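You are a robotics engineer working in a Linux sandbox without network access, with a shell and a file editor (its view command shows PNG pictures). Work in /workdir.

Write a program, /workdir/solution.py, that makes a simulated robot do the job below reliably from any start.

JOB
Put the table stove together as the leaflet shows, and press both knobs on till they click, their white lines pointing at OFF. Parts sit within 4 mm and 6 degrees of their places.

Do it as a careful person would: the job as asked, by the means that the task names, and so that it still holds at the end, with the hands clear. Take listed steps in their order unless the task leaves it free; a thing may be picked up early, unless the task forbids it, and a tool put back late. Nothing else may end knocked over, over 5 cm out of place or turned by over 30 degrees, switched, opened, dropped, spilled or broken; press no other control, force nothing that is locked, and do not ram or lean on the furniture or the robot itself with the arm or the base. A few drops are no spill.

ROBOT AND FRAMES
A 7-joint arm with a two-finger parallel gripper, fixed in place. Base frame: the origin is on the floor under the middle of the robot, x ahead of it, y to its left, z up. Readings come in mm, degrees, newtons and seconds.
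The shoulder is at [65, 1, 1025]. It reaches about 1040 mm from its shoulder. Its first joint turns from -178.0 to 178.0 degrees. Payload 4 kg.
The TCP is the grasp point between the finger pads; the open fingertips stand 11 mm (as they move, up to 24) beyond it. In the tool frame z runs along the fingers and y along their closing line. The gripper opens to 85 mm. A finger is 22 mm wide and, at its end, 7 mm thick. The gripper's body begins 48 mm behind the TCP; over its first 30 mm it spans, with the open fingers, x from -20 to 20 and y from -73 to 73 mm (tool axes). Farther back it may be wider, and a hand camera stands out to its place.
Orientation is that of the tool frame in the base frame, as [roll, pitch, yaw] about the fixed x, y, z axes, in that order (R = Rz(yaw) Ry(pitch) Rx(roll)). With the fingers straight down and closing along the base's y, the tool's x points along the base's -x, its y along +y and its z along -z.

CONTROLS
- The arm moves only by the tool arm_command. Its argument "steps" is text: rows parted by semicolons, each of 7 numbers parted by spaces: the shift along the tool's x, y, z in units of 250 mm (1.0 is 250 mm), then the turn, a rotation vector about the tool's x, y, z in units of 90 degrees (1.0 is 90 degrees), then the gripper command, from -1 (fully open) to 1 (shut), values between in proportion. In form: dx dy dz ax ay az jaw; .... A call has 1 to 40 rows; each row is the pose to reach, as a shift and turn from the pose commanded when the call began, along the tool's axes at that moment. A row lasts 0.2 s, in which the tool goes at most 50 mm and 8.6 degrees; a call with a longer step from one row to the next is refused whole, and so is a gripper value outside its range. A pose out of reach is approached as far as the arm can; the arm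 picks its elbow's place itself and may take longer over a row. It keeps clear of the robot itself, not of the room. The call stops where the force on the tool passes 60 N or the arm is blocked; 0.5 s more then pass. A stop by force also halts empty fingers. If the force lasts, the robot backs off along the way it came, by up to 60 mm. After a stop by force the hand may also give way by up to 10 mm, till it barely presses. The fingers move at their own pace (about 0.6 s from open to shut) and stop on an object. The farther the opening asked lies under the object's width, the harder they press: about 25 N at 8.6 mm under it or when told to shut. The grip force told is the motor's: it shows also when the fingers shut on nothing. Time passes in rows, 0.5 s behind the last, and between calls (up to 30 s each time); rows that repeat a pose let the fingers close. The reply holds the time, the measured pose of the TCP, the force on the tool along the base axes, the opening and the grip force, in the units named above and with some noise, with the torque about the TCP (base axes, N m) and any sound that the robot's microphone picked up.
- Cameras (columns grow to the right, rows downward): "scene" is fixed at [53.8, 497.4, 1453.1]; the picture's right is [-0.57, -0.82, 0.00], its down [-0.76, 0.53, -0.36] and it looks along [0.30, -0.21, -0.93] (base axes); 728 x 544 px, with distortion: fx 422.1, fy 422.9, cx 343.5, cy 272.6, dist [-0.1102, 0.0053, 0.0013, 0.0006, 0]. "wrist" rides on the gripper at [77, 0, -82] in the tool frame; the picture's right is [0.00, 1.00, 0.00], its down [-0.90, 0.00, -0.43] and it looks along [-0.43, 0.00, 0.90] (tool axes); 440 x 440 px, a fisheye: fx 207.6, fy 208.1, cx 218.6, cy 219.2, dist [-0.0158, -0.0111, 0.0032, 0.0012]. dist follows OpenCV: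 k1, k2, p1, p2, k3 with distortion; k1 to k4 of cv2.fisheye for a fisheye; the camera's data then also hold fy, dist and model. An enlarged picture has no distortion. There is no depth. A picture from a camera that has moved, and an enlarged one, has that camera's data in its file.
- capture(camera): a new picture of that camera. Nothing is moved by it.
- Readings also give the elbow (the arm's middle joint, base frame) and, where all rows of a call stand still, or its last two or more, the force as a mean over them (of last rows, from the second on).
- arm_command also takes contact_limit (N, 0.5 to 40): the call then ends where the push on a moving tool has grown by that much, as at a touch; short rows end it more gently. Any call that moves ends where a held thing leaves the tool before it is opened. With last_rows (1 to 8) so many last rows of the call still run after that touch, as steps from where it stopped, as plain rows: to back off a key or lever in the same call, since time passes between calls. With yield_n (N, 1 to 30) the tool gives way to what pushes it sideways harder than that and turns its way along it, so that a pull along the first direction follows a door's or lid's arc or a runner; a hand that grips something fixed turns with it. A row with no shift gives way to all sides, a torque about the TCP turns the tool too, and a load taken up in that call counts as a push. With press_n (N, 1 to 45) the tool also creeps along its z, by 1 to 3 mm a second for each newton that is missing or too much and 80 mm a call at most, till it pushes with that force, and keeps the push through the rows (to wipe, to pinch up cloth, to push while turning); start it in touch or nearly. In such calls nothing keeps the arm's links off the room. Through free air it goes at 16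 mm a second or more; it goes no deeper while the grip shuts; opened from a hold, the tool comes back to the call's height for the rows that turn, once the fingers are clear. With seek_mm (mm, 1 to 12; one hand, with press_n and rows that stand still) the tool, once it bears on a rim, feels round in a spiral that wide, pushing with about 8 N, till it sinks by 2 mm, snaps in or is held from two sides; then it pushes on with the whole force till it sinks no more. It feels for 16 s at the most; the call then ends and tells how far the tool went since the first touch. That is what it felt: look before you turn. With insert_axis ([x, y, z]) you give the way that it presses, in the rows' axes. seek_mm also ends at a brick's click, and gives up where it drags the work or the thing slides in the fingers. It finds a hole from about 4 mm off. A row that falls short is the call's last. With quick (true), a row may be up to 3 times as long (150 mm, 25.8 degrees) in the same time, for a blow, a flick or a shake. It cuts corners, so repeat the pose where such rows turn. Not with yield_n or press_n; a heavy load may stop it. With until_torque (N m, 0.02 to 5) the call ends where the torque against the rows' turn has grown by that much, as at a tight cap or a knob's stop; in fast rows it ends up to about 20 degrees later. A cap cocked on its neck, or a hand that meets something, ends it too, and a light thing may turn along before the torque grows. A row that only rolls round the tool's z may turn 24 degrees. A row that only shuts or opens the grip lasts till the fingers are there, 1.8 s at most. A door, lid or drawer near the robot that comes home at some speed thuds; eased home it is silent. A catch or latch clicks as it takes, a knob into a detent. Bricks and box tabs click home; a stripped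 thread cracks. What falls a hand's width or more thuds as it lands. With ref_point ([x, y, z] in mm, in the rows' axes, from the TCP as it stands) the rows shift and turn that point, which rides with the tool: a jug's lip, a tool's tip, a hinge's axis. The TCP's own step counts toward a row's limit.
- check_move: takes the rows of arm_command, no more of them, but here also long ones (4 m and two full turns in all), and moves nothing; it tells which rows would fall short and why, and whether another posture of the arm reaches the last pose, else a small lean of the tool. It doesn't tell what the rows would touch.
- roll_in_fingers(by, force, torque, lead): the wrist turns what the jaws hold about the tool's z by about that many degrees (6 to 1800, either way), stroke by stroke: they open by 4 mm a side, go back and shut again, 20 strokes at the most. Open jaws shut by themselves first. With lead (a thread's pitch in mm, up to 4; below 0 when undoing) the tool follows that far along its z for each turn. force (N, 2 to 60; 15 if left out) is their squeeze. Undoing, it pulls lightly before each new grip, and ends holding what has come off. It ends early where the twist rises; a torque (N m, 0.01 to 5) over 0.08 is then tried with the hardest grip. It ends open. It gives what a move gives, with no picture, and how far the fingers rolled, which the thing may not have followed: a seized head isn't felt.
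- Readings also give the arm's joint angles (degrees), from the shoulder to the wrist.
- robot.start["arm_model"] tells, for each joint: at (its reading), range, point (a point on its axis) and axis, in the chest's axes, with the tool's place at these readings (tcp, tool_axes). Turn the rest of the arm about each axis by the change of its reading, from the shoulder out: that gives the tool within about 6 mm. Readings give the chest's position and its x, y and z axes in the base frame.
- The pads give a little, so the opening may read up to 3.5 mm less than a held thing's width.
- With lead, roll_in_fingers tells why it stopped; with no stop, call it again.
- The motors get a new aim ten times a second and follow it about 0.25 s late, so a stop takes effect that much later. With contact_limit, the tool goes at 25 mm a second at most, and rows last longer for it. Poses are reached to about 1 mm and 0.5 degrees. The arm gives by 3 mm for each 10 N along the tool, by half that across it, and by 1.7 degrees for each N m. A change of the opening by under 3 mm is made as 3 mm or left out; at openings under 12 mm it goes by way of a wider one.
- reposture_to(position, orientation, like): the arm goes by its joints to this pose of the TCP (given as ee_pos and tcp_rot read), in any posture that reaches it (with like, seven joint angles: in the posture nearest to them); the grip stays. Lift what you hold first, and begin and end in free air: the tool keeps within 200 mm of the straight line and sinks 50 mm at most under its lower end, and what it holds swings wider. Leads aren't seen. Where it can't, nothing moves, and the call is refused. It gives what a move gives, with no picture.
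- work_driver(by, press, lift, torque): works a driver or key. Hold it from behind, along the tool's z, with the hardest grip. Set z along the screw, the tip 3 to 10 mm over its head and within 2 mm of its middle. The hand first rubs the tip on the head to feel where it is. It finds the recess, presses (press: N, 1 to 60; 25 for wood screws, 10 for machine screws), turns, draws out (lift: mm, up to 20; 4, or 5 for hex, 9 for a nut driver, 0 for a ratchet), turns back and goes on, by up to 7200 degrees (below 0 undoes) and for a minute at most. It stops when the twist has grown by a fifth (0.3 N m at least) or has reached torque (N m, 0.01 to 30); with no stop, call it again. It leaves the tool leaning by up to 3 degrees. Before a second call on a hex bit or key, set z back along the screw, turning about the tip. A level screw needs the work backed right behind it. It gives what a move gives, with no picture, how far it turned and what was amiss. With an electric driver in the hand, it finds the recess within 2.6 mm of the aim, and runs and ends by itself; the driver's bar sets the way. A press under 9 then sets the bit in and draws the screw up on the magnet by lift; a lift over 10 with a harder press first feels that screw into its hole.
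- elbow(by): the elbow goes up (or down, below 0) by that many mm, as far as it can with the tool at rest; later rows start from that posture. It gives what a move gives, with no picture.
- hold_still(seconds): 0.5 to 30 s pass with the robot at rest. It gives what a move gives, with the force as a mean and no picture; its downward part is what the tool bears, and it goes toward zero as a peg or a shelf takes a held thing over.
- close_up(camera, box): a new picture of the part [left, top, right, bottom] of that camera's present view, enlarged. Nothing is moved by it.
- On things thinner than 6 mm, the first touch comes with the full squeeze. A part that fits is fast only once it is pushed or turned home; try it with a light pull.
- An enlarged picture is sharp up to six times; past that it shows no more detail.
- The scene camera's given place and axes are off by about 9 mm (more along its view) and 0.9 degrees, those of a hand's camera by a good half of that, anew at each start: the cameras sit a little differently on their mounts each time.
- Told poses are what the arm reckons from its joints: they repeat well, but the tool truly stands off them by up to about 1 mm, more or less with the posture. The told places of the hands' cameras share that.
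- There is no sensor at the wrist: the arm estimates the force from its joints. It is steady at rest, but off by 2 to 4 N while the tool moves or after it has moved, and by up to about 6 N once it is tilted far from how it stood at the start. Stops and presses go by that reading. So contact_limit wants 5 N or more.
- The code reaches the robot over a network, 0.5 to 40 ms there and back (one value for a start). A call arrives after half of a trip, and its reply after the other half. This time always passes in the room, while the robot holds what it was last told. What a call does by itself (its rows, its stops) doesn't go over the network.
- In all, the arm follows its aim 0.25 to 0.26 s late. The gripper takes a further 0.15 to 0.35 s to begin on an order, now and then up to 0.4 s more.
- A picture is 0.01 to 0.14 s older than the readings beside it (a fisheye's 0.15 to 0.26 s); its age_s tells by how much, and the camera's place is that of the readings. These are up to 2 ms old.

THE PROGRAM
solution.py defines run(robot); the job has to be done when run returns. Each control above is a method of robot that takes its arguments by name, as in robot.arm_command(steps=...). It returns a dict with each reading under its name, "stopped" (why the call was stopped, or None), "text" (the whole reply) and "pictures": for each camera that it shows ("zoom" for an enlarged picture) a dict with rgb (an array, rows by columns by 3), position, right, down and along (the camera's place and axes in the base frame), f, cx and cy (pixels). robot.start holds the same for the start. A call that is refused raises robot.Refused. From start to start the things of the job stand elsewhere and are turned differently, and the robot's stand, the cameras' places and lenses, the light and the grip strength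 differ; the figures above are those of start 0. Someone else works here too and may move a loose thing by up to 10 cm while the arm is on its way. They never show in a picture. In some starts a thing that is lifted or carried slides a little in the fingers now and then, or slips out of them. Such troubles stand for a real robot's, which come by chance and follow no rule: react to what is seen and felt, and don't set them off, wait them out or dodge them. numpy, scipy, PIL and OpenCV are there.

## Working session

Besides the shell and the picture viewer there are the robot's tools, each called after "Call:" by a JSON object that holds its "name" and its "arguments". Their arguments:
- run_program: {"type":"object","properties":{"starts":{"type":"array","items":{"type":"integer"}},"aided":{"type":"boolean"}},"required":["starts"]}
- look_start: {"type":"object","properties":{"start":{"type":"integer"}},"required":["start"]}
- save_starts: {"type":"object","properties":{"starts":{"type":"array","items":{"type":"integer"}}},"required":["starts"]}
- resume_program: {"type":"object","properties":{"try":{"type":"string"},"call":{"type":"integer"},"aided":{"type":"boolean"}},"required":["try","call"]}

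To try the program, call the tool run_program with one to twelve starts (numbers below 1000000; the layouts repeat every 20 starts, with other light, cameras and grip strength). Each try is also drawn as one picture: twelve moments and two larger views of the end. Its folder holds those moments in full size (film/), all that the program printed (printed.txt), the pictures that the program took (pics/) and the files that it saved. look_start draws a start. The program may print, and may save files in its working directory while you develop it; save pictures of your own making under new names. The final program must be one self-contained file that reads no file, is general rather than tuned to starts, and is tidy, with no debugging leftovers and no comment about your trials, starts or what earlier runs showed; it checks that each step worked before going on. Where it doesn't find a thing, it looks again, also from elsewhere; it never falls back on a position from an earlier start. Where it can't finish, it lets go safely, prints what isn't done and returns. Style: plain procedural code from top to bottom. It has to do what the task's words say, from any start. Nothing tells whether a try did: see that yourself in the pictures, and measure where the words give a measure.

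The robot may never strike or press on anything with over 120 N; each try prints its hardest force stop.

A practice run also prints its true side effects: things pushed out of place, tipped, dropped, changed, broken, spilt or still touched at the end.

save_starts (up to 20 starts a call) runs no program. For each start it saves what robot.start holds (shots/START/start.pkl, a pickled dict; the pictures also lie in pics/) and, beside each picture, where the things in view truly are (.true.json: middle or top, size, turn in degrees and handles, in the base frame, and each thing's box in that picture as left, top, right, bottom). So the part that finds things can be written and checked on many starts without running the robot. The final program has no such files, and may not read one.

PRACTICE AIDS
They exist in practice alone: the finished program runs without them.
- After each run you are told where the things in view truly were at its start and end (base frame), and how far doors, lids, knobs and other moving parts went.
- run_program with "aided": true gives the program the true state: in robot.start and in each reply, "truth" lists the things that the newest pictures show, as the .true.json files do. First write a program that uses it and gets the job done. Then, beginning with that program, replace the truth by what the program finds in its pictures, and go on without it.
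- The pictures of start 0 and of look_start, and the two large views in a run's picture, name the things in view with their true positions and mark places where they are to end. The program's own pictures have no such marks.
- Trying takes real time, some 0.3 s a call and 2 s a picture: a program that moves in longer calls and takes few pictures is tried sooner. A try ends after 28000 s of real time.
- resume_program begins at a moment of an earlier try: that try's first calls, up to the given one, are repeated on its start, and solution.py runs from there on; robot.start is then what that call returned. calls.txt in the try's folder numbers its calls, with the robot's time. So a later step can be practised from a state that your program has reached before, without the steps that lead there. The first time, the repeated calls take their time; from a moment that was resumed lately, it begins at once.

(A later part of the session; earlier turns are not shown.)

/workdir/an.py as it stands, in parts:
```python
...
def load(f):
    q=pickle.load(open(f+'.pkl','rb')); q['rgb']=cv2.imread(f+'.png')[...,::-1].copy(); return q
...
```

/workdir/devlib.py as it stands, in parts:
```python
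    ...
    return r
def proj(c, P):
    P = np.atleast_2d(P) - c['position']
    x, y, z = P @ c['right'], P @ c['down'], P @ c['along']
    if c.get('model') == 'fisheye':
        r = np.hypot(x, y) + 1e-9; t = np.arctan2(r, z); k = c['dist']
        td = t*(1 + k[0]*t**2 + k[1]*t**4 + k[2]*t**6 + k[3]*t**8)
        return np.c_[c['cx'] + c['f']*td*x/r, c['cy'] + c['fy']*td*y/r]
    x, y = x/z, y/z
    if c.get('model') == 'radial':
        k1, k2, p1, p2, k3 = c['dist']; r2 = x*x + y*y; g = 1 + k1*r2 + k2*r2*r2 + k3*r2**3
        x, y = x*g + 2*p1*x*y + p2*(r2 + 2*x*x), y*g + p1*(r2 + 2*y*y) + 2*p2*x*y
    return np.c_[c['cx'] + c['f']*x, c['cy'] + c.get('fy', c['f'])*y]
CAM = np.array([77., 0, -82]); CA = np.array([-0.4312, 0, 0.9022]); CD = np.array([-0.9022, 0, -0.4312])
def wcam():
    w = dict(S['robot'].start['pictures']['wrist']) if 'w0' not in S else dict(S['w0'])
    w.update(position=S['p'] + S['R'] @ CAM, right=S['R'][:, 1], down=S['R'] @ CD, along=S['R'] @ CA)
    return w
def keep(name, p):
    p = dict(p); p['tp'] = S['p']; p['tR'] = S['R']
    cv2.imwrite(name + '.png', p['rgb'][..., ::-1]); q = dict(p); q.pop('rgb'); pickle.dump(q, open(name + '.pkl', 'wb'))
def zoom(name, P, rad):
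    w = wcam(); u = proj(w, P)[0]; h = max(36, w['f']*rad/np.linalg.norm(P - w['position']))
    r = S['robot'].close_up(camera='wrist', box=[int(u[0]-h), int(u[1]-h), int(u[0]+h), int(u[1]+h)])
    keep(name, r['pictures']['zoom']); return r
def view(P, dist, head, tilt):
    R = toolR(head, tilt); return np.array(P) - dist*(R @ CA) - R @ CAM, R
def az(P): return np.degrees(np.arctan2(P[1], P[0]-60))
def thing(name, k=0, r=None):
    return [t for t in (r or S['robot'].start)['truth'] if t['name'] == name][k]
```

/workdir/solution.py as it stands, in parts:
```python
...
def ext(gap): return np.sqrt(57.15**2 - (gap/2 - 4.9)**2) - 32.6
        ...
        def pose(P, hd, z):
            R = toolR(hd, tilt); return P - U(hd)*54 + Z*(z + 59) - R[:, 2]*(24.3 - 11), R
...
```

View /workdir/v/a.png

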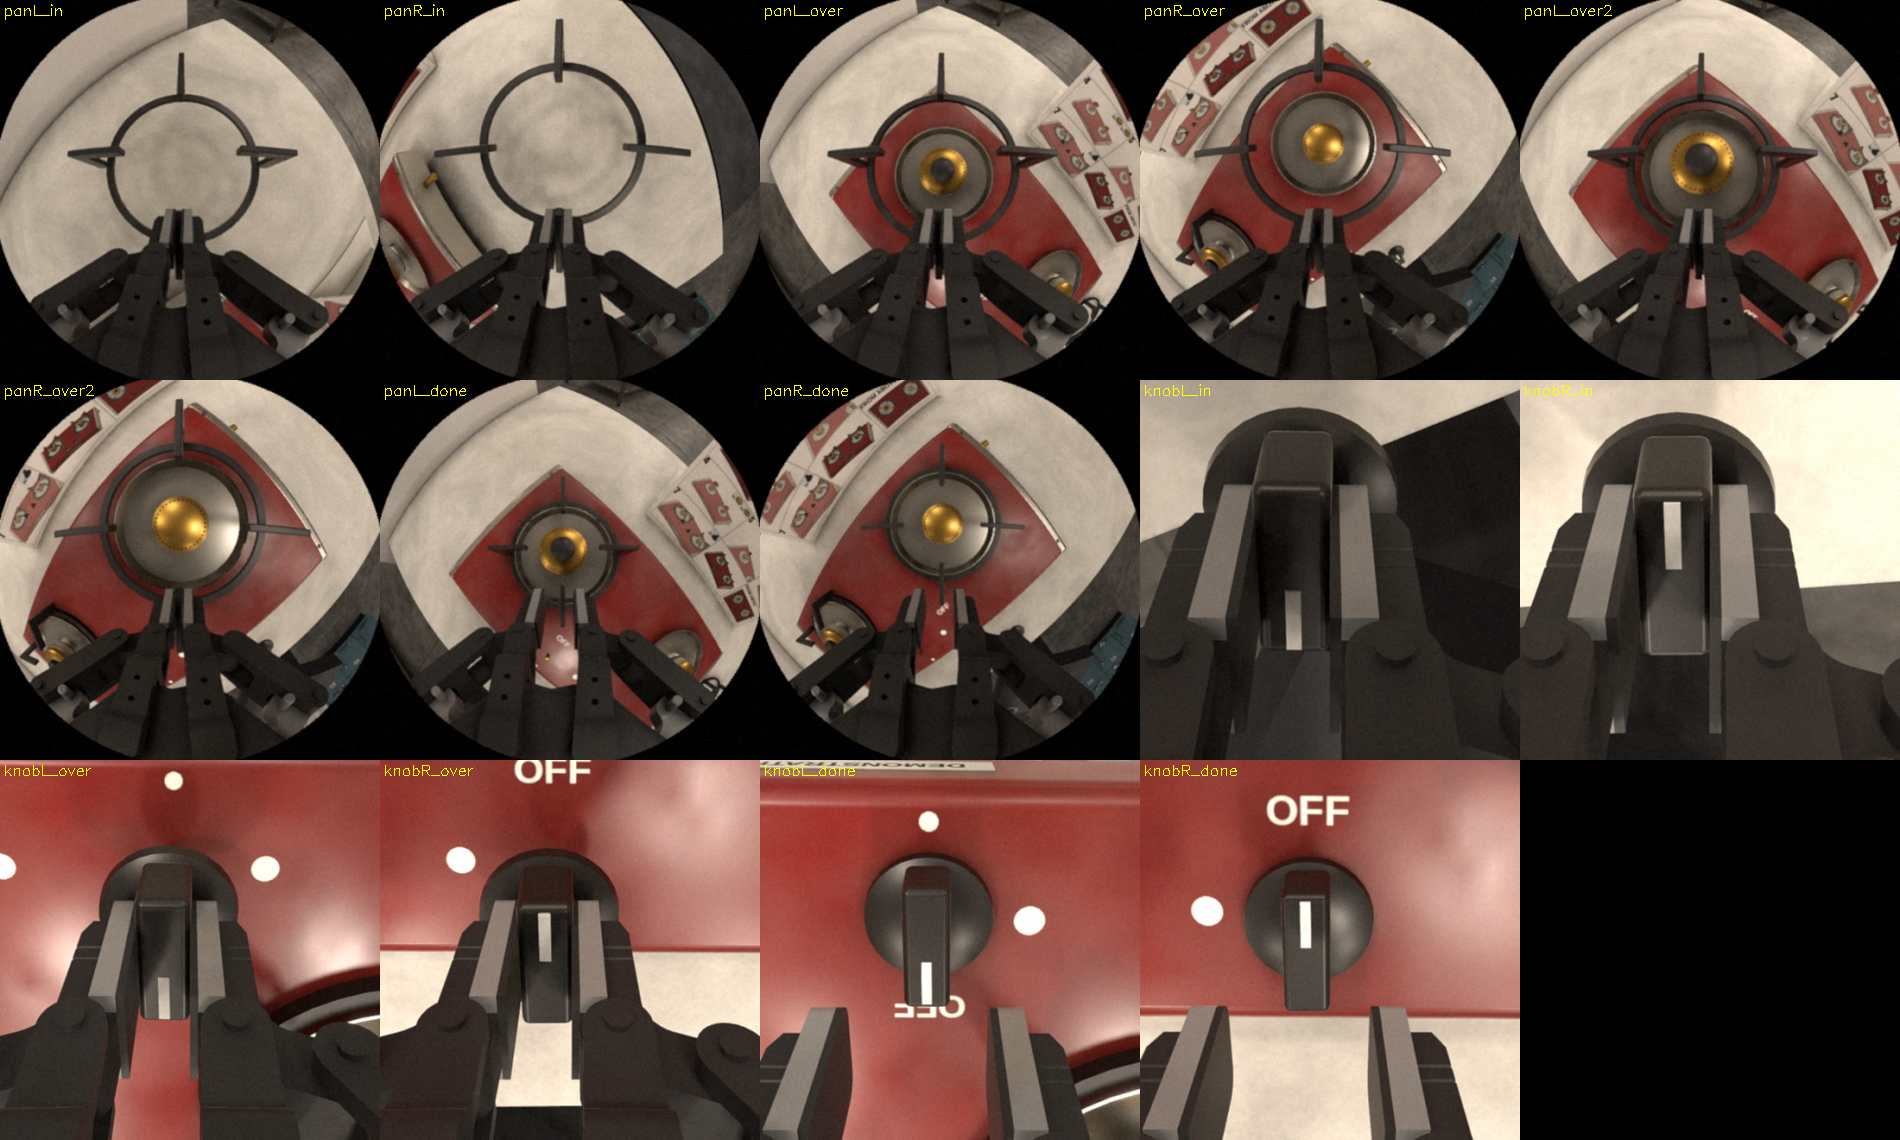

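```bash
cd /workdir; mkdir -p src
cat > src/a_motion.py <<'EOF'
import cv2
import numpy as np
from scipy.optimize import least_squares
from scipy.spatial.transform import Rotation

UP = np.array([0.0, 0.0, 1.0])
WRIST_BACK = 310.0            # from the TCP back to the middle of the wrist
REACH = (270.0, 712.0)        # comfortable distances from the shoulder to the wrist
CAMERA_AT = np.array([77.0, 0.0, -82.0])
CAMERA_LEAN = 25.5            # the hand camera looks this far back toward the fingers

state = {}                    # the hand, the camera's mount, the stove and the loose things, as last seen


# ---------------------------------------------------------------- geometry

def unit(angle):
    return np.array([np.cos(np.radians(angle)), np.sin(np.radians(angle)), 0.0])


def wrap(angle, period=360.0):
    return (angle + period / 2) % period - period / 2


def angle_of(v):
    return np.degrees(np.arctan2(v[1], v[0]))


def turn(vector):
    return Rotation.from_rotvec(vector, degrees=True).as_matrix()


def spin(angle):
    return turn(UP * angle)


def outward(p):
    return angle_of(p - state["shoulder"])


def hand_axes(heading, lean):
    """Tool axes with the camera on the side of `heading` and the fingers leaning that way."""
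    z = unit(heading) * np.sin(np.radians(lean)) - UP * np.cos(np.radians(lean))
    x = unit(heading) * np.cos(np.radians(lean)) + UP * np.sin(np.radians(lean))
    return np.column_stack([x, np.cross(z, x), z])


def tip_length(gap):
    """How far the fingertips stand beyond the TCP at this opening."""
    return np.sqrt(57.15 ** 2 - (gap / 2 - 4.9) ** 2) - 32.9


def out_of_reach(p, axes):
    span = np.linalg.norm(p - WRIST_BACK * axes[:, 2] - state["shoulder"])
    return max(0.0, REACH[0] - span, span - REACH[1])


# ---------------------------------------------------------------- moving

def note(reply):
    """Keep the readings of a reply."""
    state["p"] = np.array(reply["ee_pos"], float)
    state["R"] = Rotation.from_euler("xyz", reply["tcp_rot"], degrees=True).as_matrix()
    state["gap"] = reply["finger_gap"]
    state["force"] = np.array(reply["ft_force"], float)
    return reply


def send(robot, poses, **options):
    """Run through poses (position, axes), taken relative to the hand's measured pose."""
    p, R = state["p"], state["R"]
    rows = [[*(R.T @ (q - p) / 250), *(Rotation.from_matrix(R.T @ Q).as_rotvec(degrees=True) / 90), state["jaw"]]
            for q, Q in poses]
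    steps = "; ".join(" ".join(f"{v:.6f}" for v in row) for row in rows)
    return note(robot.arm_command(steps=steps, **options))


def move(robot, p, axes=None, step=40.0, **options):
    """Go straight to a pose, turning the way round that the wrist allows. Returns why it stopped, or None."""
    axes = state["R"] if axes is None else axes
    p0, R0 = state["p"], state["R"]
    h0, h1 = angle_of(np.cross(UP, R0[:, 1])), angle_of(np.cross(UP, axes[:, 1]))
    twist0 = state["twist"] + wrap(h0 - outward(p0) - state["twist"])
    twist1 = wrap(h1 - outward(p))
    if abs(twist0 + wrap(twist1 - twist0)) < 190:
        twist1 = twist0 + wrap(twist1 - twist0)
    swing = twist1 - twist0 + wrap(outward(p) - outward(p0))
    tilt = Rotation.from_matrix(R0.T @ spin(-swing) @ axes).as_rotvec(degrees=True)
    n = int(max(1, np.ceil(np.linalg.norm(p - p0) / step), np.ceil((abs(swing) + np.linalg.norm(tilt)) / 7.5)))
    poses = [(p0 + (p - p0) * s, spin(swing * s) @ R0 @ turn(tilt * s)) for s in np.arange(1, n + 1) / n]
    size = 20 if abs(swing) > 100 else 40
    for first in range(0, n, size):
        reply = send(robot, poses[first:first + size], **options)
        done = min(first + size, n) / n
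        state["twist"] = twist0 + (twist1 - twist0) * done
        if reply["stopped"]:
            state["twist"] = twist0 + (twist1 - twist0) * (first / n + done) / 2
            return reply["stopped"]
    return None


def settle(robot, p, axes, within=0.35):
    """Trim away what the arm has fallen short of a pose close by."""
    for _ in range(3):
        off = Rotation.from_matrix(state["R"].T @ axes).magnitude()
        if np.linalg.norm(p - state["p"]) < within and np.degrees(off) < 0.35:
            break
        stopped = move(robot, p, axes)
        if stopped:
            return stopped
    return None


def set_gap(robot, gap, wait=True):
    state["jaw"] = float(np.clip(1 - 2 * gap / 85, -1, 1))
    if wait:
        send(robot, [(state["p"], state["R"])] * 4)
EOF
cat > src/dev_aided.py <<'EOF'
import pickle
from devstub import *
EOF
python3 - <<'EOF'
src=open('/workdir/devlib.py').read()
proj=src[src.index('def proj'):src.index('CAM = np')]
open('/workdir/src/dev_aided.py','w').write('import pickle\n'+proj+r'''
CA = np.array([-0.4312, 0, 0.9022]); CD = np.array([-0.9022, 0, -0.4312])
N=[0]
def wcam(robot):
    w = dict(robot.start['pictures']['wrist']); R=state['R']
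    w.update(position=state['p'] + R @ CAMERA_AT, right=R[:, 1], down=R @ CD, along=R @ CA); return w
def keep(tag, r, key):
    p = dict(r['pictures'][key]); N[0]+=1; name='%03d_%s'%(N[0],tag.replace(' ','_'))
    q=dict(p); q.pop('rgb'); q.update(tp=state['p'],tR=state['R'],gap=state['gap'],truth=r['truth'],n=N[0]); pickle.dump(q,open(name+'.pkl','wb'))
    for t in r['truth']:
        same=[k for k in state['T'] if k[0]==t['name']]
        if t['name'] in ('drip tray','pan support','stove knob') and len(same)==2 or (same and t['name'] not in ('drip tray','pan support','stove knob')):
            k=min(same,key=lambda k:np.linalg.norm(np.array(state['T'][k]['centre'])-t['centre']))
            if state.get('held') in same and np.linalg.norm(np.array(t['centre'])-state['p'])<90: k=state['held']
            o=state['T'][k]
            if k!=state.get('held') and np.linalg.norm(np.array(o['centre'])-t['centre'])>3: print('   MOVED',k,o['centre'],t['centre'],o['yaw'],t['yaw'],t['tilt'],'at',name)
        else: k=(t['name'],len(same))
        state['T'][k]=t
    return p
def cap(robot,tag): return keep(tag,robot.capture(camera='wrist'),'wrist')
def zoom(robot,tag,P,rad):
    w=wcam(robot); d=P-w['position']; a=np.cross(d,w['down']); a/=np.linalg.norm(a); b=np.cross(d,a); b/=np.linalg.norm(b)
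    u=proj(w,np.array([P+rad*a,P-rad*a,P+rad*b,P-rad*b])); c=(u.min(0)+u.max(0))/2; h=max(37,np.ptp(u,axis=0).max()/2)
    return keep(tag,robot.close_up(camera='wrist',box=[int(max(0,c[0]-h)),int(max(0,c[1]-h)),int(min(440,c[0]+h)),int(min(440,c[1]+h))]),'zoom')
def viewpose(P,d,heading,lean):
    R=hand_axes(heading,lean); return P-d*(R@CA)-R@CAMERA_AT,R
K={'drip tray':(48,3,0,12,80),'large burner cup':(59,17,2,32,42),'small burner cup':(47,17,2,32,36),'large burner head':(59,7,28,19,42),'small burner head':(47,7,28,19,36),'simmer cap':(28,9.5,39,19,28),'pan support':(5,0,0,64,105),'stove knob':(12,11,1,26,32)}
def base(t): return np.array([t['centre'][0],t['centre'][1],t['foot_top_z'][0]],float)
def grip_pose(name,B,heading,lean):
    R=hand_axes(heading,lean); w,tip=K[name][:2]
    if name=='pan support': return B-unit(heading)*54+UP*59-R[:,2]*(tip_length(5)-11),R
    return B+UP*(tip+11*abs(np.sin(np.radians(lean))))-R[:,2]*tip_length(w),R
def run(robot):
    state.update(shoulder=np.array([60.,0,1025]),jaw=-1,T={}); note(robot.start)
    state['twist']=wrap(angle_of(state['R'][:,0])-outward(state['p']))
    for t in robot.start['truth']: state['T'][(t['name'],len([k for k in state['T'] if k[0]==t['name']]))]=t
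    T=state['T']
    def stove():
        st=T[('table stove',0)]; return np.array([*st['centre'][:2],810.])-unit(st['yaw'])*10.7, st['yaw']
    C,yaw=stove(); depth=yaw+90 if abs(wrap(yaw+90-outward(C)))<90 else yaw-90
    def at(x,y,z=0): C,yaw=stove(); return C+unit(yaw)*x+unit(yaw+90)*y+UP*z
    move(robot,*viewpose(C-unit(depth)*170,380,depth,25)); robot.hold_still(seconds=0.5); cap(robot,'survey')
    for x in (-380,0,380): zoom(robot,'tile',C-unit(depth)*130+unit(depth-90)*x-UP*70,240)
    for dh,lean,back,dist in [(0,25,60,230),(0,45,0,260),(0,-5,150,200),(90,10,110,200),(-90,10,110,200),(170,0,130,220)]:
        p,R=viewpose(C-unit(depth)*back,dist,depth+dh,lean)
        if out_of_reach(p,R): print('far',dh,lean,out_of_reach(p,R))
        move(robot,p,R); note(robot.hold_still(seconds=0.7))
        zoom(robot,'cdots',at(-15,-105),75); zoom(robot,'ctl',at(-135,28.5,14),32); zoom(robot,'ctr',at(135,28.5,14),32)
    def side(name,s):
        ks=[k for k in T if k[0]==name and not T[k].get('x') and k not in done]
        return min(ks,key=lambda k:np.linalg.norm(np.array(T[k]['centre'])-at(*s)))
    done=[]
    L,Rr=(-135,28.5),(135,28.5)
    for name,s in [('drip tray',L),('drip tray',Rr),('large burner cup',L),('small burner cup',Rr),('large burner head',L),('small burner head',Rr),('simmer cap',L),('pan support',L),('pan support',Rr),('stove knob',(-45,-95)),('stove knob',(45,-95))]:
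      k=side(name,s); w,tip,seat,height,rad=K[name]
      for attempt in range(3):
        state['held']=None
        def plan():
            B=base(T[k]); D=at(*s,seat); yaw=stove()[1]; best=None
            if name=='pan support': hs=[(T[k]['yaw']+45+90*i,yaw+45+90*j) for i in range(4) for j in range(4)]
            elif name=='stove knob': hs=[(T[k]['yaw']+90+180*i,yaw+90+180*i) for i in range(2)]
            else: hs=[(depth,depth)]
            for h0,h1 in hs:
                for lean in range(0,46,3):
                    a,b=grip_pose(name,B,h0,lean),grip_pose(name,D,h1,lean)
                    c=lean+20*(out_of_reach(a[0]+UP*90,a[1])+out_of_reach(*a)+out_of_reach(b[0]+UP*50,b[1]))+0.3*abs(wrap(h1-outward(D)))+(0.3*abs(wrap(h0-depth-20)) if name=='pan support' else 0)
                    if best is None or c<best[0]: best=(c,h0,h1,lean,a,b)
            return best
        for look in range(3):
            c,h0,h1,lean,(p,R),(q,Q)=plan(); B=base(T[k])
            z=max(940,p[2]+100)
            move(robot,np.array([*state['p'][:2],max(z,state['p'][2])])); move(robot,np.array([*p[:2],z]),R); set_gap(robot,85,False)
            move(robot,p+UP*(75 if name!='pan support' else 60),R); note(robot.hold_still(seconds=0.5)); cap(robot,'wide_'+name); zoom(robot,'near_'+name,B+UP*height/2,rad*1.15)
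            if np.linalg.norm(base(T[k])-B)<2: break
        print(name,'plan',round(c),round(h0),round(h1),lean,B,T[k]['tilt'])
        if T[k]['tilt']>20: print('TIPPED',T[k]); zoom(robot,'tipped',B,70); break
        set_gap(robot,w+18,False); move(robot,p+UP*(height-tip+8 if name!='pan support' else 25),R); settle(robot,p+UP*(height-tip+8 if name!='pan support' else 25),R)
        st=move(robot,p,R,step=4,contact_limit=8); e=state['p']-p
        state['held']=k; set_gap(robot,0); print('  grip',st,np.round(e,1),state['gap'])
        tp0=state['p']; tR0=state['R']; rel0=tR0.T@(np.array(T[k]['centre'])-tp0)
        def inhand(tag):
            note(robot.hold_still(seconds=0.5))
            P=state['p']+state['R']@rel0
            (cap(robot,tag+name) if name=='pan support' else zoom(robot,tag+name,P,rad))
            t=T[k]; print('  ',tag,np.round(state['R'].T@(np.array(t['centre'])-state['p'])-rel0,1),t['tilt'],state['gap'])
        st=move(robot,p+UP*25,R,step=15)
        if not st:
            inhand('lift_')
            zc=p[2]-B[2]+810+{'drip tray':28,'pan support':75,'stove knob':30 if abs(wrap(stove()[1]+90-depth))<90 else 80}.get(name,62)
            st=move(robot,np.array([*p[:2],zc]),R,step=25) or move(robot,np.array([*q[:2],zc]),Q,step=30)
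        if not st:
            q,Q=plan()[5] if False else grip_pose(name,at(*s,seat),h1,lean)
            hov=q+UP*{'drip tray':24,'pan support':30,'stove knob':26}.get(name,24)
            if name!='pan support':
                st=move(robot,np.array([*q[:2],zc])-unit(h1)*(45 if name!='drip tray' else 0),Q); note(robot.hold_still(seconds=0.5)); zoom(robot,'aim_'+name,at(*s,seat+8),50)
                st=st or move(robot,np.array([*q[:2],zc]),Q)
            st=st or move(robot,hov,Q,step=20) or settle(robot,hov,Q)
        if not st:
            inhand('over_'); d=at(*s,seat)[:2]-np.array(T[k]['centre'][:2])
            if np.linalg.norm(d)>1.5: q=q+[*d,0]; hov=hov+[*d,0]; settle(robot,hov,Q)
            e0=state['p']-hov
            s2=move(robot,q-UP*8,Q,step=1.5,contact_limit=6); print('  down',np.round(e0,1),np.round(state['p']-q,1),(s2 or '')[-90:-70])
            if name=='stove knob':
                for i in range(5):
                    r=send(robot,[(state['p']-UP*x,state['R']) for x in (1,2,3,3)])
                    if 'heard' in r['text'] or r['ft_force'][2]>35: break
                print('  press',np.round(state['p']-q,1),r['ft_force'],'heard' in r['text'])
                send(robot,[(state['p']+UP*3*(i+1),state['R'])]*2)
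            set_gap(robot,w+15); move(robot,state['p']+UP*60,Q); note(robot.hold_still(seconds=0.5)); zoom(robot,'done_'+name,at(*s,seat+height/2),rad*1.15)
            print('  done',base(T[k])-np.round(at(*s,seat)),T[k]['tilt']); done.append(k); break
        print('  LOST',st,state['p'],'from',np.round(p),state['gap'],state['r'] if 'r' in state else '')
        note(robot.hold_still(seconds=2)); set_gap(robot,85); move(robot,state['p']+UP*60); robot.hold_still(seconds=0.5)
        state['held']=None; cap(robot,'lost_'+name); keep('lostscene',robot.capture(camera='scene'),'scene'); print('  now',T[k])
    move(robot,state['p']+UP*60); move(robot,*viewpose(C-unit(depth)*100,330,depth,25)); cap(robot,'end')
''')
EOF
cat src/a_motion.py src/dev_aided.py > solution.py
```

```text
(no output)
```

Call:
{"name": "run_program", "arguments": {"starts": [0,5,14,11], "aided": true}}

```text
start 0: the program ran to its end; ended at 442 s after 403 calls; force stops 1, the hardest at 60 N; side effects: none; picture: runs/009_start0/film.png
truly, at the start (base frame, mm): table stove middle [508.0, 479.0, 782.0], turned -46.0 degrees; drip tray middle [117.0, 695.0, 746.0], turned -61.0 degrees; large burner cup middle [173.0, 529.0, 756.0], turned 41.0 degrees; large burner head middle [257.0, 424.0, 749.0], turned -8.0 degrees; pan support middle [256.0, 853.0, 772.0], turned 63.0 degrees; drip tray middle [677.0, 94.0, 746.0], turned 42.0 degrees; small burner cup middle [504.0, 183.0, 756.0], turned 35.0 degrees; small burner head middle [433.0, 224.0, 749.0], turned -37.0 degrees; pan support middle [908.0, 300.0, 772.0], turned 52.0 degrees; simmer cap middle [286.0, 691.0, 749.0], turned -103.0 degrees; stove knob middle [328.0, 349.0, 753.0], turned 32.0 degrees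; stove knob middle [393.0, 293.0, 753.0], turned 82.0 degrees
truly, at the end (base frame, mm): table stove middle [508.0, 479.0, 782.0], turned -46.0 degrees; drip tray middle [428.0, 603.0, 816.0], turned -61.0 degrees; large burner cup middle [427.0, 604.0, 828.0], turned 40.0 degrees; large burner head middle [427.0, 605.0, 847.0], turned -8.0 degrees; pan support middle [427.0, 604.0, 842.0], turned 44.0 degrees; drip tray middle [615.0, 410.0, 816.0], turned 41.0 degrees; small burner cup middle [616.0, 411.0, 828.0], turned 35.0 degrees; small burner head middle [615.0, 410.0, 847.0], turned -37.0 degrees; pan support middle [614.0, 410.0, 842.0], turned 44.0 degrees; simmer cap middle [286.0, 691.0, 749.0], turned -103.0 degrees; stove knob middle [401.0, 453.0, 824.0], turned -46.0 degrees; stove knob middle [464.0, 388.0, 824.0], turned -46.0 degrees
4 0 [677.  94. 740.] 0
  grip None [ 0.1 -0.9 -0.8] 49.6
   lift_ [0.2 0.5 0.1] 0 49.6
   over_ [-0.   0.9 -0.2] 0 49.6
  down [-0.1 -0.3  0.3] [0.5 0.5 0.3]  as was asked; the c
  done [0. 1. 0.] 0
large burner cup plan 10 44 44 6 [173. 529. 740.] 0
  grip None [ 0.1 -0.2 -0.5] 58.9
   lift_ [-0.3 -0.1 -0.4] 0 58.9
   over_ [-0.6  0.7 -0.6] 0 58.9
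  down [ 0.  -0.1 -0.3] [ 0.   0.1 -0.1]  as was asked; the c
  done [0. 0. 0.] 0
small burner cup plan 5 44 44 3 [504. 183. 740.] 0
  grip None [-0.5 -0.1 -1. ] 46.4
   lift_ [-0.4  0.2  0.5] 1 46.4
   over_ [-0.4  0.2  0.2] 1 46.4
  down [-0.4  0.5  0.1] [ 0.4  0.9 -0.1]  as was asked; the c
  done [1. 2. 0.] 0
large burner head plan 10 44 44 6 [257. 424. 740.] 0
  grip None [-0.6 -0.2 -0. ] 58.3
   lift_ [ 0.1  0.5 -0.8] 0 58.3
   over_ [-0.4  0.  -0.5] 0 58.3
  down [ 0.9  0.3 -0.2] [-0.3  0.7  0.1]  as was asked; the c
  done [0. 1. 0.] 0
small burner head plan 5 44 44 3 [433. 224. 740.] 0
  grip None [ 0.1 -0.1 -0.3] 46.4
   lift_ [-0.7  1.  -0.3] 0 46.4
   over_ [-0.1  0.5 -0.4] 0 46.4
  down [-0.6  0.5  0.1] [0.3 0.7 0.5]  as was asked; the c
  done [0. 1. 0.] 0
simmer cap plan 10 44 44 6 [286. 691. 740.] 0
  grip stopped in row 3: the force on the tool changed by as much as was asked; the commanded pose now lies on the row's line, as far along as the tool got [-1.8  1.2 19.1] 0.0
   lift_ [ 0.3 -2.   6.5] 0 0.0
   over_ [ -53.  -162.8  109.7] 0 0.0
  down [-0.5  0.4  0.1] [ 0.4 -0.  -7.5] 
  done [-141.   87. -109.] 0
pan support plan 55 108 89 33 [256. 853. 740.] 0
  grip None [-0.  -0.4 -0.5] 4.9
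   lift_ [-0.  -1.2  0.1] 0 4.9
   over_ [ 0.2 -0.5  0.9] 0 4.9
  down [-0.2 -0.4  0.2] [-0.   0.4  0. ]  as was asked; the c
  done [0. 0. 0.] 0
pan support plan 58 367 -1 30 [908. 300. 740.] 0
  grip None [ 0.  -0.2  0.7] 4.9
   lift_ [-0.4 -0.2  0.1] 0 4.9
   over_ [-0.2 -0.1 -0. ] 0 4.9
  down [-0.4 -0.9 -1.5] [0.3 0.1 1.4]  as was asked; the c
  done [-1.  1.  0.] 0
stove knob plan 3 122 44 0 [328. 349. 740.] 0
  grip None [ 0.1  0.1 -0.3] 12.8
   lift_ [ 0.3  1.  -0.3] 1 12.8
   over_ [ 0.7 -0.1  0.5] 1 12.8
  down [-0.3  0.3  0.3] [-0.2 -0.6  1. ]  as was asked; the c
  press [-0.7 -1.  -0.3] [-6.0, -7.4, 22.4] True
  done [0. 0. 0.] 0
stove knob plan 0 172 44 0 [393. 293. 740.] 0
  grip None [ 0.1  0.1 -0.5] 13.3
   lift_ [-0.2  0.4  0.1] 1 13.3
   over_ [0.7 0.2 0.2] 1 13.3
  down [-0.2 -0.3  1.1] [1.2 0.2 0.3]  as was asked; the c
  press [ 1.3  0.1 -0.9] [-1.7, -4.9, 18.9] True
  done [1. 0. 0.] 0

start 5: the program ran to its end; ended at 424 s after 389 calls; force stops 0; side effects: none; picture: runs/009_start5/film.png
truly, at the start (base frame, mm): table stove middle [592.0, 456.0, 782.0], turned 137.0 degrees; drip tray middle [121.0, 649.0, 746.0], turned -33.0 degrees; large burner cup middle [240.0, 503.0, 756.0], turned 66.0 degrees; large burner head middle [290.0, 417.0, 749.0], turned -65.0 degrees; pan support middle [375.0, 810.0, 772.0], turned 64.0 degrees; drip tray middle [767.0, 69.0, 746.0], turned -108.0 degrees; small burner cup middle [374.0, 279.0, 756.0], turned 137.0 degrees; small burner head middle [475.0, 197.0, 749.0], turned -91.0 degrees; pan support middle [927.0, 211.0, 772.0], turned 61.0 degrees; simmer cap middle [432.0, 308.0, 749.0], turned -138.0 degrees; stove knob middle [392.0, 378.0, 753.0], turned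 130.0 degrees; stove knob middle [532.0, 246.0, 753.0], turned -60.0 degrees
truly, at the end (base frame, mm): table stove middle [592.0, 456.0, 782.0], turned 137.0 degrees; drip tray middle [481.0, 519.0, 816.0], turned -30.0 degrees; large burner cup middle [679.0, 335.0, 828.0], turned 63.0 degrees; large burner head middle [679.0, 336.0, 847.0], turned -65.0 degrees; pan support middle [482.0, 520.0, 842.0], turned 47.0 degrees; drip tray middle [679.0, 336.0, 816.0], turned -108.0 degrees; small burner cup middle [481.0, 519.0, 828.0], turned 137.0 degrees; small burner head middle [481.0, 520.0, 847.0], turned -90.0 degrees; pan support middle [680.0, 335.0, 842.0], turned 47.0 degrees; simmer cap middle [679.0, 336.0, 858.0], turned -139.0 degrees; stove knob middle [632.0, 549.0, 825.0], turned 137.0 degrees; stove knob middle [698.0, 488.0, 825.0], turned 136.0 degrees
-0.3] 0 49.1
  down [ 0.  -0.4  0.1] [0.4 0.2 1.4]  as was asked; the c
  done [0. 0. 0.] 0
drip tray plan 1 47 47 0 [121. 649. 740.] 0
  grip None [-0.1  0.3 -1.4] 48.3
   lift_ [0.8 0.6 0.1] 0 48.3
   over_ [ 0.5  0.2 -0.4] 0 48.3
  down [ 0.2  0.6 -0.2] [ 0.1 -0.1  1.3]  as was asked; the c
  done [-1. -1.  0.] 0
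large burner cup plan 9 47 47 3 [240. 503. 740.] 0
  grip None [-0.3 -1.3 -0.3] 58.9
   lift_ [0.2 0.7 0.4] 0 58.9
   over_ [-0.3 -0.   0.2] 0 58.9
  down [-0.2 -0.1 -0.1] [-0.5 -0.3 10. ]  as was asked; the c
  done [-1. -2.  0.] 0
small burner cup plan 1 47 47 0 [374. 279. 740.] 0
  grip None [ 0.1 -0.2 -0.7] 46.7
   lift_ [-0.2  0.6 -0.3] 0 46.7
   over_ [ 0.3  0.1 -0.1] 0 46.7
  down [ 0.  -0.1  0.5] [-0.9 -0.6  9.1]  as was asked; the c
  done [-2. -1.  0.] 0
large burner head plan 12 47 47 6 [290. 417. 740.] 0
  grip None [ 0.3 -0.2 -0. ] 58.3
   lift_ [-0.2  0.7 -0.4] 0 58.3
   over_ [-0.9  0.3 -0.2] 0 58.3
  down [ 0.3  0.8 -0. ] [-0.3  0.   0.5]  as was asked; the c
  done [0. 0. 0.] 0
small burner head plan 1 47 47 0 [475. 197. 740.] 0
  grip None [-0.1  0.1 -0.1] 46.4
   lift_ [ 0.1 -0.7 -0.9] 1 46.4
   over_ [ 0.2 -0.7  0.2] 1 46.4
  down [-0.2 -0.2  0.3] [-0.5 -0.3  0.9]  as was asked; the c
  done [-1.  0.  0.] 0
simmer cap plan 12 47 47 6 [432. 308. 740.] 0
  grip None [-0.   0.3  0.5] 27.5
   lift_ [ 0.7 -0.4 -0.3] 0 27.5
   over_ [ 1.  -0.   0.5] 1 27.5
  down [-0.8 -0.1 -0.2] [0.1 0.2 0.9]  as was asked; the c
  done [0. 0. 0.] 0
pan support plan 50 376 362 27 [927. 211. 740.] 0
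  grip None [-0.2  0.  -0.7] 4.9
   lift_ [-0.8  0.2 -0.2] 0 4.9
   over_ [-0.4 -0.2 -0.3] 0 4.9
  down [-0.9 -0.7 -0.7] [ 0.4  0.4 -0.8]  as was asked; the c
  done [ 1. -1.  0.] 0
pan support plan 61 109 452 36 [375. 810. 740.] 0
  grip None [-0.4 -0.1  0.5] 4.9
   lift_ [-0.4 -1.1  0.1] 0 4.9
   over_ [ 0.2 -0.2 -0.6] 0 4.9
  down [0.3 0.2 0.3] [-0.2  0.6  0.4]  as was asked; the c
  done [0. 0. 0.] 0
stove knob plan 24 210 407 21 [532. 246. 740.] 0
  grip None [ 0.4 -0.4  0.3] 13.2
   lift_ [ 0.  -0.5 -0.2] 1 13.2
   over_ [-1.7 -0.6  0.4] 1 12.7
  down [-0.  -0.2 -0.3] [-0.2 -0.1 10.9]  as was asked; the c
  press [-0.6 -0.2  2.2] [-4.3, -3.3, 5.0] False
  done [0. 1. 1.] 0
stove knob plan 19 400 407 18 [392. 378. 740.] 0
  grip None [ 0.7 -0.3  0.1] 13.2
   lift_ [ 0.8  1.4 -0. ] 1 13.2
   over_ [0.2 0.1 2. ] 3 12.7
  down [ 0.7 -0.1  0.2] [-0.7  0.4  4.3]  as was asked; the c
  press [-0.6 -0.1  3.4] [-7.8, -8.1, 16.1] False
  done [0. 0. 1.] 0

start 14: the program ran to its end; ended at 455 s after 397 calls; force stops 0; side effects: none; picture: runs/009_start14/film.png
truly, at the start (base frame, mm): table stove middle [449.0, 584.0, 782.0], turned -44.0 degrees; drip tray middle [-20.0, 711.0, 746.0], turned -119.0 degrees; large burner cup middle [124.0, 550.0, 756.0], turned -142.0 degrees; large burner head middle [245.0, 485.0, 749.0], turned -50.0 degrees; pan support middle [165.0, 872.0, 772.0], turned -115.0 degrees; drip tray middle [710.0, 114.0, 746.0], turned -149.0 degrees; small burner cup middle [498.0, 228.0, 756.0], turned -157.0 degrees; small burner head middle [602.0, 250.0, 749.0], turned -14.0 degrees; pan support middle [886.0, 324.0, 772.0], turned 96.0 degrees; simmer cap middle [93.0, 612.0, 749.0], turned 56.0 degrees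; stove knob middle [377.0, 403.0, 753.0], turned 127.0 degrees; stove knob middle [396.0, 287.0, 753.0], turned 155.0 degrees
truly, at the end (base frame, mm): table stove middle [449.0, 584.0, 782.0], turned -44.0 degrees; drip tray middle [364.0, 705.0, 816.0], turned -119.0 degrees; large burner cup middle [364.0, 706.0, 828.0], turned -143.0 degrees; large burner head middle [365.0, 706.0, 847.0], turned -50.0 degrees; pan support middle [364.0, 705.0, 842.0], turned -134.0 degrees; drip tray middle [559.0, 519.0, 816.0], turned -149.0 degrees; small burner cup middle [559.0, 519.0, 828.0], turned -160.0 degrees; small burner head middle [559.0, 519.0, 847.0], turned -14.0 degrees; pan support middle [559.0, 519.0, 842.0], turned 136.0 degrees; simmer cap middle [364.0, 706.0, 858.0], turned 57.0 degrees; stove knob middle [343.0, 553.0, 824.0], turned -44.0 degrees; stove knob middle [408.0, 491.0, 824.0], turned -44.0 degrees
[-0.1 -0.2  0.1] 0 48.0
  down [ 0.7 -0.2  0.6] [0.9 0.4 0.7]  as was asked; the c
  done [ 0. -1.  0.] 0
drip tray plan 6 46 46 6 [710. 114. 740.] 0
  grip None [-0.2 -0.2  0.1] 48.0
   lift_ [ 0.6  0.1 -0.5] 0 48.0
   over_ [-0.2 -0.   0.3] 0 48.0
  down [-0.3  0.5  0.5] [0.2 0.4 0.3]  as was asked; the c
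  done [1. 1. 0.] 0
large burner cup plan 21 46 46 15 [124. 550. 740.] 0
  grip None [-0.2 -0.   0.1] 58.4
   lift_ [-0.3  0.4 -0.5] 0 58.4
   over_ [0.3 0.3 0.8] 2 58.4
  down [-0.5  0.9 -0.2] [-0.1 -0.1  0.7]  as was asked; the c
  done [ 0. -1.  0.] 0
small burner cup plan 6 46 46 6 [498. 228. 740.] 0
  grip None [ 0.2 -0.  -0.8] 46.7
   lift_ [ 0.1  0.  -0.4] 0 46.7
   over_ [ 0.8 -0.2  0.1] 1 46.7
  down [-0.8  0.4  0. ] [0.6 0.7 0.1]  as was asked; the c
  done [1. 1. 0.] 0
large burner head plan 24 46 46 18 [245. 485. 740.] 0
  grip None [ 0.5 -0.1 -0.1] 58.9
   lift_ [ 0.7  0.4 -0.7] 0 58.9
   over_ [ 0.3  0.  -0.1] 0 58.9
  down [ 0.1  0.  -0.1] [0.5 0.  0.2]  as was asked; the c
  done [1. 0. 0.] 0
small burner head plan 9 46 46 9 [602. 250. 740.] 0
  grip None [-0.1 -0.3 -0.3] 46.7
   lift_ [-0.3  0.3 -0.6] 0 46.7
   over_ [ 0.4  0.2 -0.2] 0 46.7
  down [ 0.4 -0.6  0.2] [0.5 0.4 0.7]  as was asked; the c
  done [1. 1. 0.] 0
simmer cap plan 24 46 46 18 [ 93. 612. 740.] 0
  grip None [ 0.2  0.1 -0.6] 27.5
   lift_ [ 0.9  0.3 -0.1] 0 27.5
   over_ [ 0.8  0.5 -0.5] 0 27.5
  down [ 0.7 -0.6  0.7] [-0.   0.4 -0.6]  as was asked; the c
  done [0. 0. 0.] 0
pan support plan 50 110 91 30 [165. 872. 740.] 0
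  grip None [-0.2  0.1  1. ] 4.8
   lift_ [ 0.7 -0.4  0.1] 0 4.8
   over_ [ 0.5 -0.5  0.1] 1 4.8
  down [-0.   0.5 -0. ] [ 0.3 -0.6  0.8]  as was asked; the c
  done [ 0. -1.  0.] 0
pan support plan 51 411 91 33 [886. 324. 740.] 0
  grip None [-0.1  0.5 -1.1] 4.8
   lift_ [ 0.3  0.2 -0. ] 0 4.8
   over_ [0.6 0.3 0.1] 0 4.8
  down [-0.3 -0.8  0.2] [0.4 0.1 0.7]  as was asked; the c
  done [1. 1. 0.] 0
stove knob plan 5 217 46 0 [377. 403. 740.] 0
  grip None [-0.7 -0.4  0.1] 12.8
   lift_ [-0.4  0.2  0.3] 0 12.8
   over_ [ 0.1  1.  -0.1] 0 12.8
  down [-0.1 -0.4 -0.2] [ 0.4 -0.5  1.1]  as was asked; the c
  press [ 0.8 -0.5 -0.1] [-3.0, -6.8, 20.3] True
  done [ 0. -1.  0.] 0
stove knob plan 3 245 46 0 [396. 287. 740.] 0
  grip None [-0.4  0.4 -0.1] 13.1
   lift_ [ 0.2 -0.1  0.5] 0 13.1
   over_ [-0.1  1.1  0.3] 1 13.1
  down [-0.1 -0.7 -0.8] [ 0.3 -0.2  1. ]  as was asked; the c
  press [ 0.6 -0.5 -0.2] [-3.0, -7.6, 22.6] True
  done [ 0. -1.  0.] 0

start 11: the program crashed; ended at 279 s after 262 calls; force stops 0; side effects: none; picture: runs/009_start11/film.png
truly, at the start (base frame, mm): table stove middle [545.0, 402.0, 782.0], turned -45.0 degrees; drip tray middle [46.0, 647.0, 746.0], turned -136.0 degrees; large burner cup middle [126.0, 536.0, 756.0], turned 49.0 degrees; large burner head middle [246.0, 417.0, 749.0], turned -141.0 degrees; pan support middle [311.0, 841.0, 772.0], turned -67.0 degrees; drip tray middle [694.0, -64.0, 746.0], turned 73.0 degrees; small burner cup middle [629.0, 66.0, 756.0], turned 141.0 degrees; small burner head middle [553.0, 130.0, 749.0], turned 99.0 degrees; pan support middle [880.0, 159.0, 772.0], turned -82.0 degrees; simmer cap middle [225.0, 324.0, 749.0], turned 34.0 degrees; stove knob middle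 [316.0, 370.0, 753.0], turned -51.0 degrees; stove knob middle [401.0, 243.0, 753.0], turned -113.0 degrees
truly, at the end (base frame, mm): table stove middle [545.0, 402.0, 782.0], turned -45.0 degrees; drip tray middle [462.0, 525.0, 816.0], turned -136.0 degrees; large burner cup middle [463.0, 526.0, 828.0], turned 48.0 degrees; large burner head middle [463.0, 526.0, 847.0], turned -142.0 degrees; pan support middle [311.0, 841.0, 772.0], turned -67.0 degrees; drip tray middle [654.0, 335.0, 816.0], turned 73.0 degrees; small burner cup middle [654.0, 336.0, 828.0], turned 141.0 degrees; small burner head middle [653.0, 336.0, 847.0], turned 100.0 degrees; pan support middle [880.0, 159.0, 772.0], turned -82.0 degrees; simmer cap middle [291.0, 285.0, 749.0], turned 42.0 degrees; stove knob middle [316.0, 370.0, 753.0], turned -51.0 degrees; stove knob middle [401.0, 243.0, 753.0], turned -113.0 degrees; stove leaflet middle [743.0, 598.0, 873.0], turned -41.0 degrees
drip tray plan 2 45 45 0 [ 46. 647. 740.] 0
  grip None [ 0.2  0.  -0.2] 49.7
   lift_ [-0.7  0.6  0. ] 0 49.7
   over_ [-0.2  0.   0.1] 0 49.7
  down [-0.8  0.  -0.9] [ 0.3  0.5 -0.1]  as was asked; the c
  done [0. 0. 0.] 0
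drip tray plan 5 45 45 0 [694. -64. 740.] 0
  grip None [ 0.2  0.1 -0.1] 49.7
   lift_ [0.6 0.4 0.2] 0 49.7
   over_ [ 0.6 -0.5  0.9] 0 49.7
  down [-0.   0.  -0.2] [0.6 0.1 0. ]  as was asked; the c
  done [1. 1. 0.] 0
large burner cup plan 2 45 45 0 [126. 536. 740.] 0
  grip None [ 0.  -0.3 -0.8] 58.8
   lift_ [-0.3  0.1 -0.4] 0 58.8
   over_ [0.4 0.1 0.3] 0 58.8
  down [0.5 0.2 0.3] [0.3 0.4 0. ]  as was asked; the c
  done [1. 1. 0.] 0
small burner cup plan 5 45 45 0 [629.  66. 740.] 0
  grip None [ 0.2  0.4 -0.1] 46.8
   lift_ [ 0.6 -0.4 -0.1] 1 46.8
   over_ [ 0.3 -0.2  0.1] 0 46.8
  down [ 0.1 -0.1 -0. ] [0.5 1.3 0.1]  as was asked; the c
  done [0. 2. 0.] 0
large burner head plan 2 45 45 0 [246. 417. 740.] 0
  grip None [-0.1 -0.2 -1. ] 58.3
   lift_ [ 0.6  0.  -0.3] 0 58.3
   over_ [-0.4  0.  -0.9] 0 58.3
  down [-0.3 -0.5  0.1] [ 0.5  0.3 -0.3]  as was asked; the c
  done [1. 1. 0.] 0
small burner head plan 5 45 45 0 [553. 130. 740.] 0
  grip None [0.  0.4 0.5] 46.8
   lift_ [-0.8 -0.5 -1. ] 1 46.8
   over_ [-0.5 -0.3 -1. ] 1 46.8
  down [-0.3  0.4  0.2] [0.5 0.8 1.2]  as was asked; the c
  done [0. 2. 0.] 0
simmer cap plan 2 45 45 0 [225. 324. 740.] 0
  grip None [-0.3 -0.9 -0.3] 0.0
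   lift_ [18.9 73.9 24.6] 0 0.0
   over_ [-291.6   49.   132. ] 0 0.0
Traceback (most recent call last):
  File "solution.py", line 232, in run
    s2=move(robot,q-UP*8,Q,step=1.5,contact_limit=6); print('  down',np.round(e0,1),np.round(state['p']-q,1),(s2 or '')[-90:-70])
  File "solution.py", line 93, in move
    reply = send(robot, poses[first:first + size], **options)
  File "solution.py", line 75, in send
    return note(robot.arm_command(steps=steps, **options))
                ~~~~~~~~~~~~~~~~~^^^^^^^^^^^^^^^^^^^^^^^^
Refused: row 1 steps farther than a row can; nothing moved
```

```bash
cd /workdir; grep -H -e MOVED -e LOST -e far runs/009_*/printed.txt | cut -c1-200; sed -n 1,30p runs/009_start11/calls.txt | tr '\n' ';'; echo; tail -32 runs/009_start11/calls.txt | tr '\n' ';'; ls runs/009_start11/*.pkl | tail -6; python3 -c "
import pickle,glob
for f in sorted(glob.glob('runs/009_start11/*simmer*.pkl')):
    q=pickle.load(open(f,'rb')); print(f,q['tp'],[t['centre'] for t in q['truth'] if t['name']=='simmer cap'])
"; ls runs/009_start11/pics | head -8; cat runs/009_start11/pics/002_zoom.json
```

```text
runs/009_start0/printed.txt:  grip stopped in row 3: the force on the tool changed by as much as was asked; the commanded pose now lies on the row's line, as far along as the tool got [-1.8  1.2 19.1]
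runs/009_start11/printed.txt:Refused: row 1 steps farther than a row can; nothing moved
1 4.7 s arm_command;2 5.6 s arm_command;3 6.6 s hold_still;4 6.6 s capture;5 6.6 s close_up;6 6.6 s close_up;7 6.6 s close_up;8 8.9 s arm_command;9 10.1 s hold_still;10 10.1 s close_up;11 10.1 s close_up;12 10.1 s close_up;13 12.3 s arm_command;14 13.6 s hold_still;15 13.6 s close_up;16 13.6 s close_up;17 13.6 s close_up;18 15.7 s arm_command;19 16.9 s hold_still;20 16.9 s close_up;21 16.9 s close_up;22 16.9 s close_up;23 20.3 s arm_command;24 21.5 s hold_still;25 21.5 s close_up;26 21.5 s close_up;27 21.5 s close_up;28 26.0 s arm_command;29 27.4 s arm_command;30 28.6 s hold_still;
230 245.5 s close_up;231 246.2 s arm_command;232 249.2 s arm_command;233 250.4 s arm_command;234 251.4 s hold_still;235 251.4 s capture;236 251.4 s close_up;237 252.8 s arm_command;238 253.5 s arm_command;239 254.2 s arm_command;240 254.9 s arm_command;241 256.4 s arm_command;242 258.2 s arm_command;243 259.2 s arm_command;244 260.2 s hold_still;245 260.2 s close_up;246 261.9 s arm_command;247 264.6 s arm_command;248 266.3 s arm_command;249 267.3 s hold_still;250 267.3 s close_up;251 269.0 s arm_command;252 269.7 s arm_command;253 270.4 s arm_command;254 271.9 s arm_command;255 272.6 s arm_command;256 273.6 s hold_still;257 273.6 s close_up;258 275.3 s arm_command;259 276.4 s arm_command;260 277.5 s arm_command;261 279.1 s arm_command;runs/009_start11/058_done_small_burner_head.pkl
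runs/009_start11/059_wide_simmer_cap.pkl
runs/009_start11/060_near_simmer_cap.pkl
runs/009_start11/061_lift_simmer_cap.pkl
runs/009_start11/062_aim_simmer_cap.pkl
runs/009_start11/063_over_simmer_cap.pkl
runs/009_start11/059_wide_simmer_cap.pkl [224.8 323.6 848.4] [[225.0, 324.0, 749.0]]
runs/009_start11/060_near_simmer_cap.pkl [224.8 323.6 848.4] [[225.0, 324.0, 749.0]]
runs/009_start11/061_lift_simmer_cap.pkl [225.  323.7 797.9] [[291.0, 285.0, 749.0]]
runs/009_start11/062_aim_simmer_cap.pkl [430.5 494.4 904.9] [[291.0, 285.0, 749.0]]
runs/009_start11/063_over_simmer_cap.pkl [462.2 525.2 905.8] [[291.0, 285.0, 749.0]]
000_scene.json
000_scene.png
000_wrist.json
000_wrist.png
005_wrist.json
005_wrist.png
006_zoom.json
006_zoom.pngcat: runs/009_start11/pics/002_zoom.json: No such file or directory
```

```bash
cd /workdir; python3 - <<'EOF'
s=open('src/dev_aided.py').read()
s=s.replace("import pickle\n","import pickle,builtins\ndef print(*a): builtins.print(*a,file=open('log.txt','a'))\n",1)
s=s.replace("        tp0=state['p'];","        if state['gap']<w-3.5: print('  MISSED'); state['held']=None; set_gap(robot,w+18); move(robot,state['p']+UP*90); cap(robot,'missed'); continue\n        tp0=state['p'];")
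s=s.replace("        st=move(robot,p,R,step=4,contact_limit=8)","        zoom(robot,'last_'+name,B+UP*height/2,rad*1.15)\n        st=move(robot,p,R,step=4,contact_limit=8)")
s=s.replace("for attempt in range(3)","for attempt in range(4)").replace("set_gap(robot,85,False)","set_gap(robot,min(85,w+40),False)")
open('src/dev_aided.py','w').write(s)
EOF
cat src/a_motion.py src/dev_aided.py > solution.py
```

```text
(no output)
```

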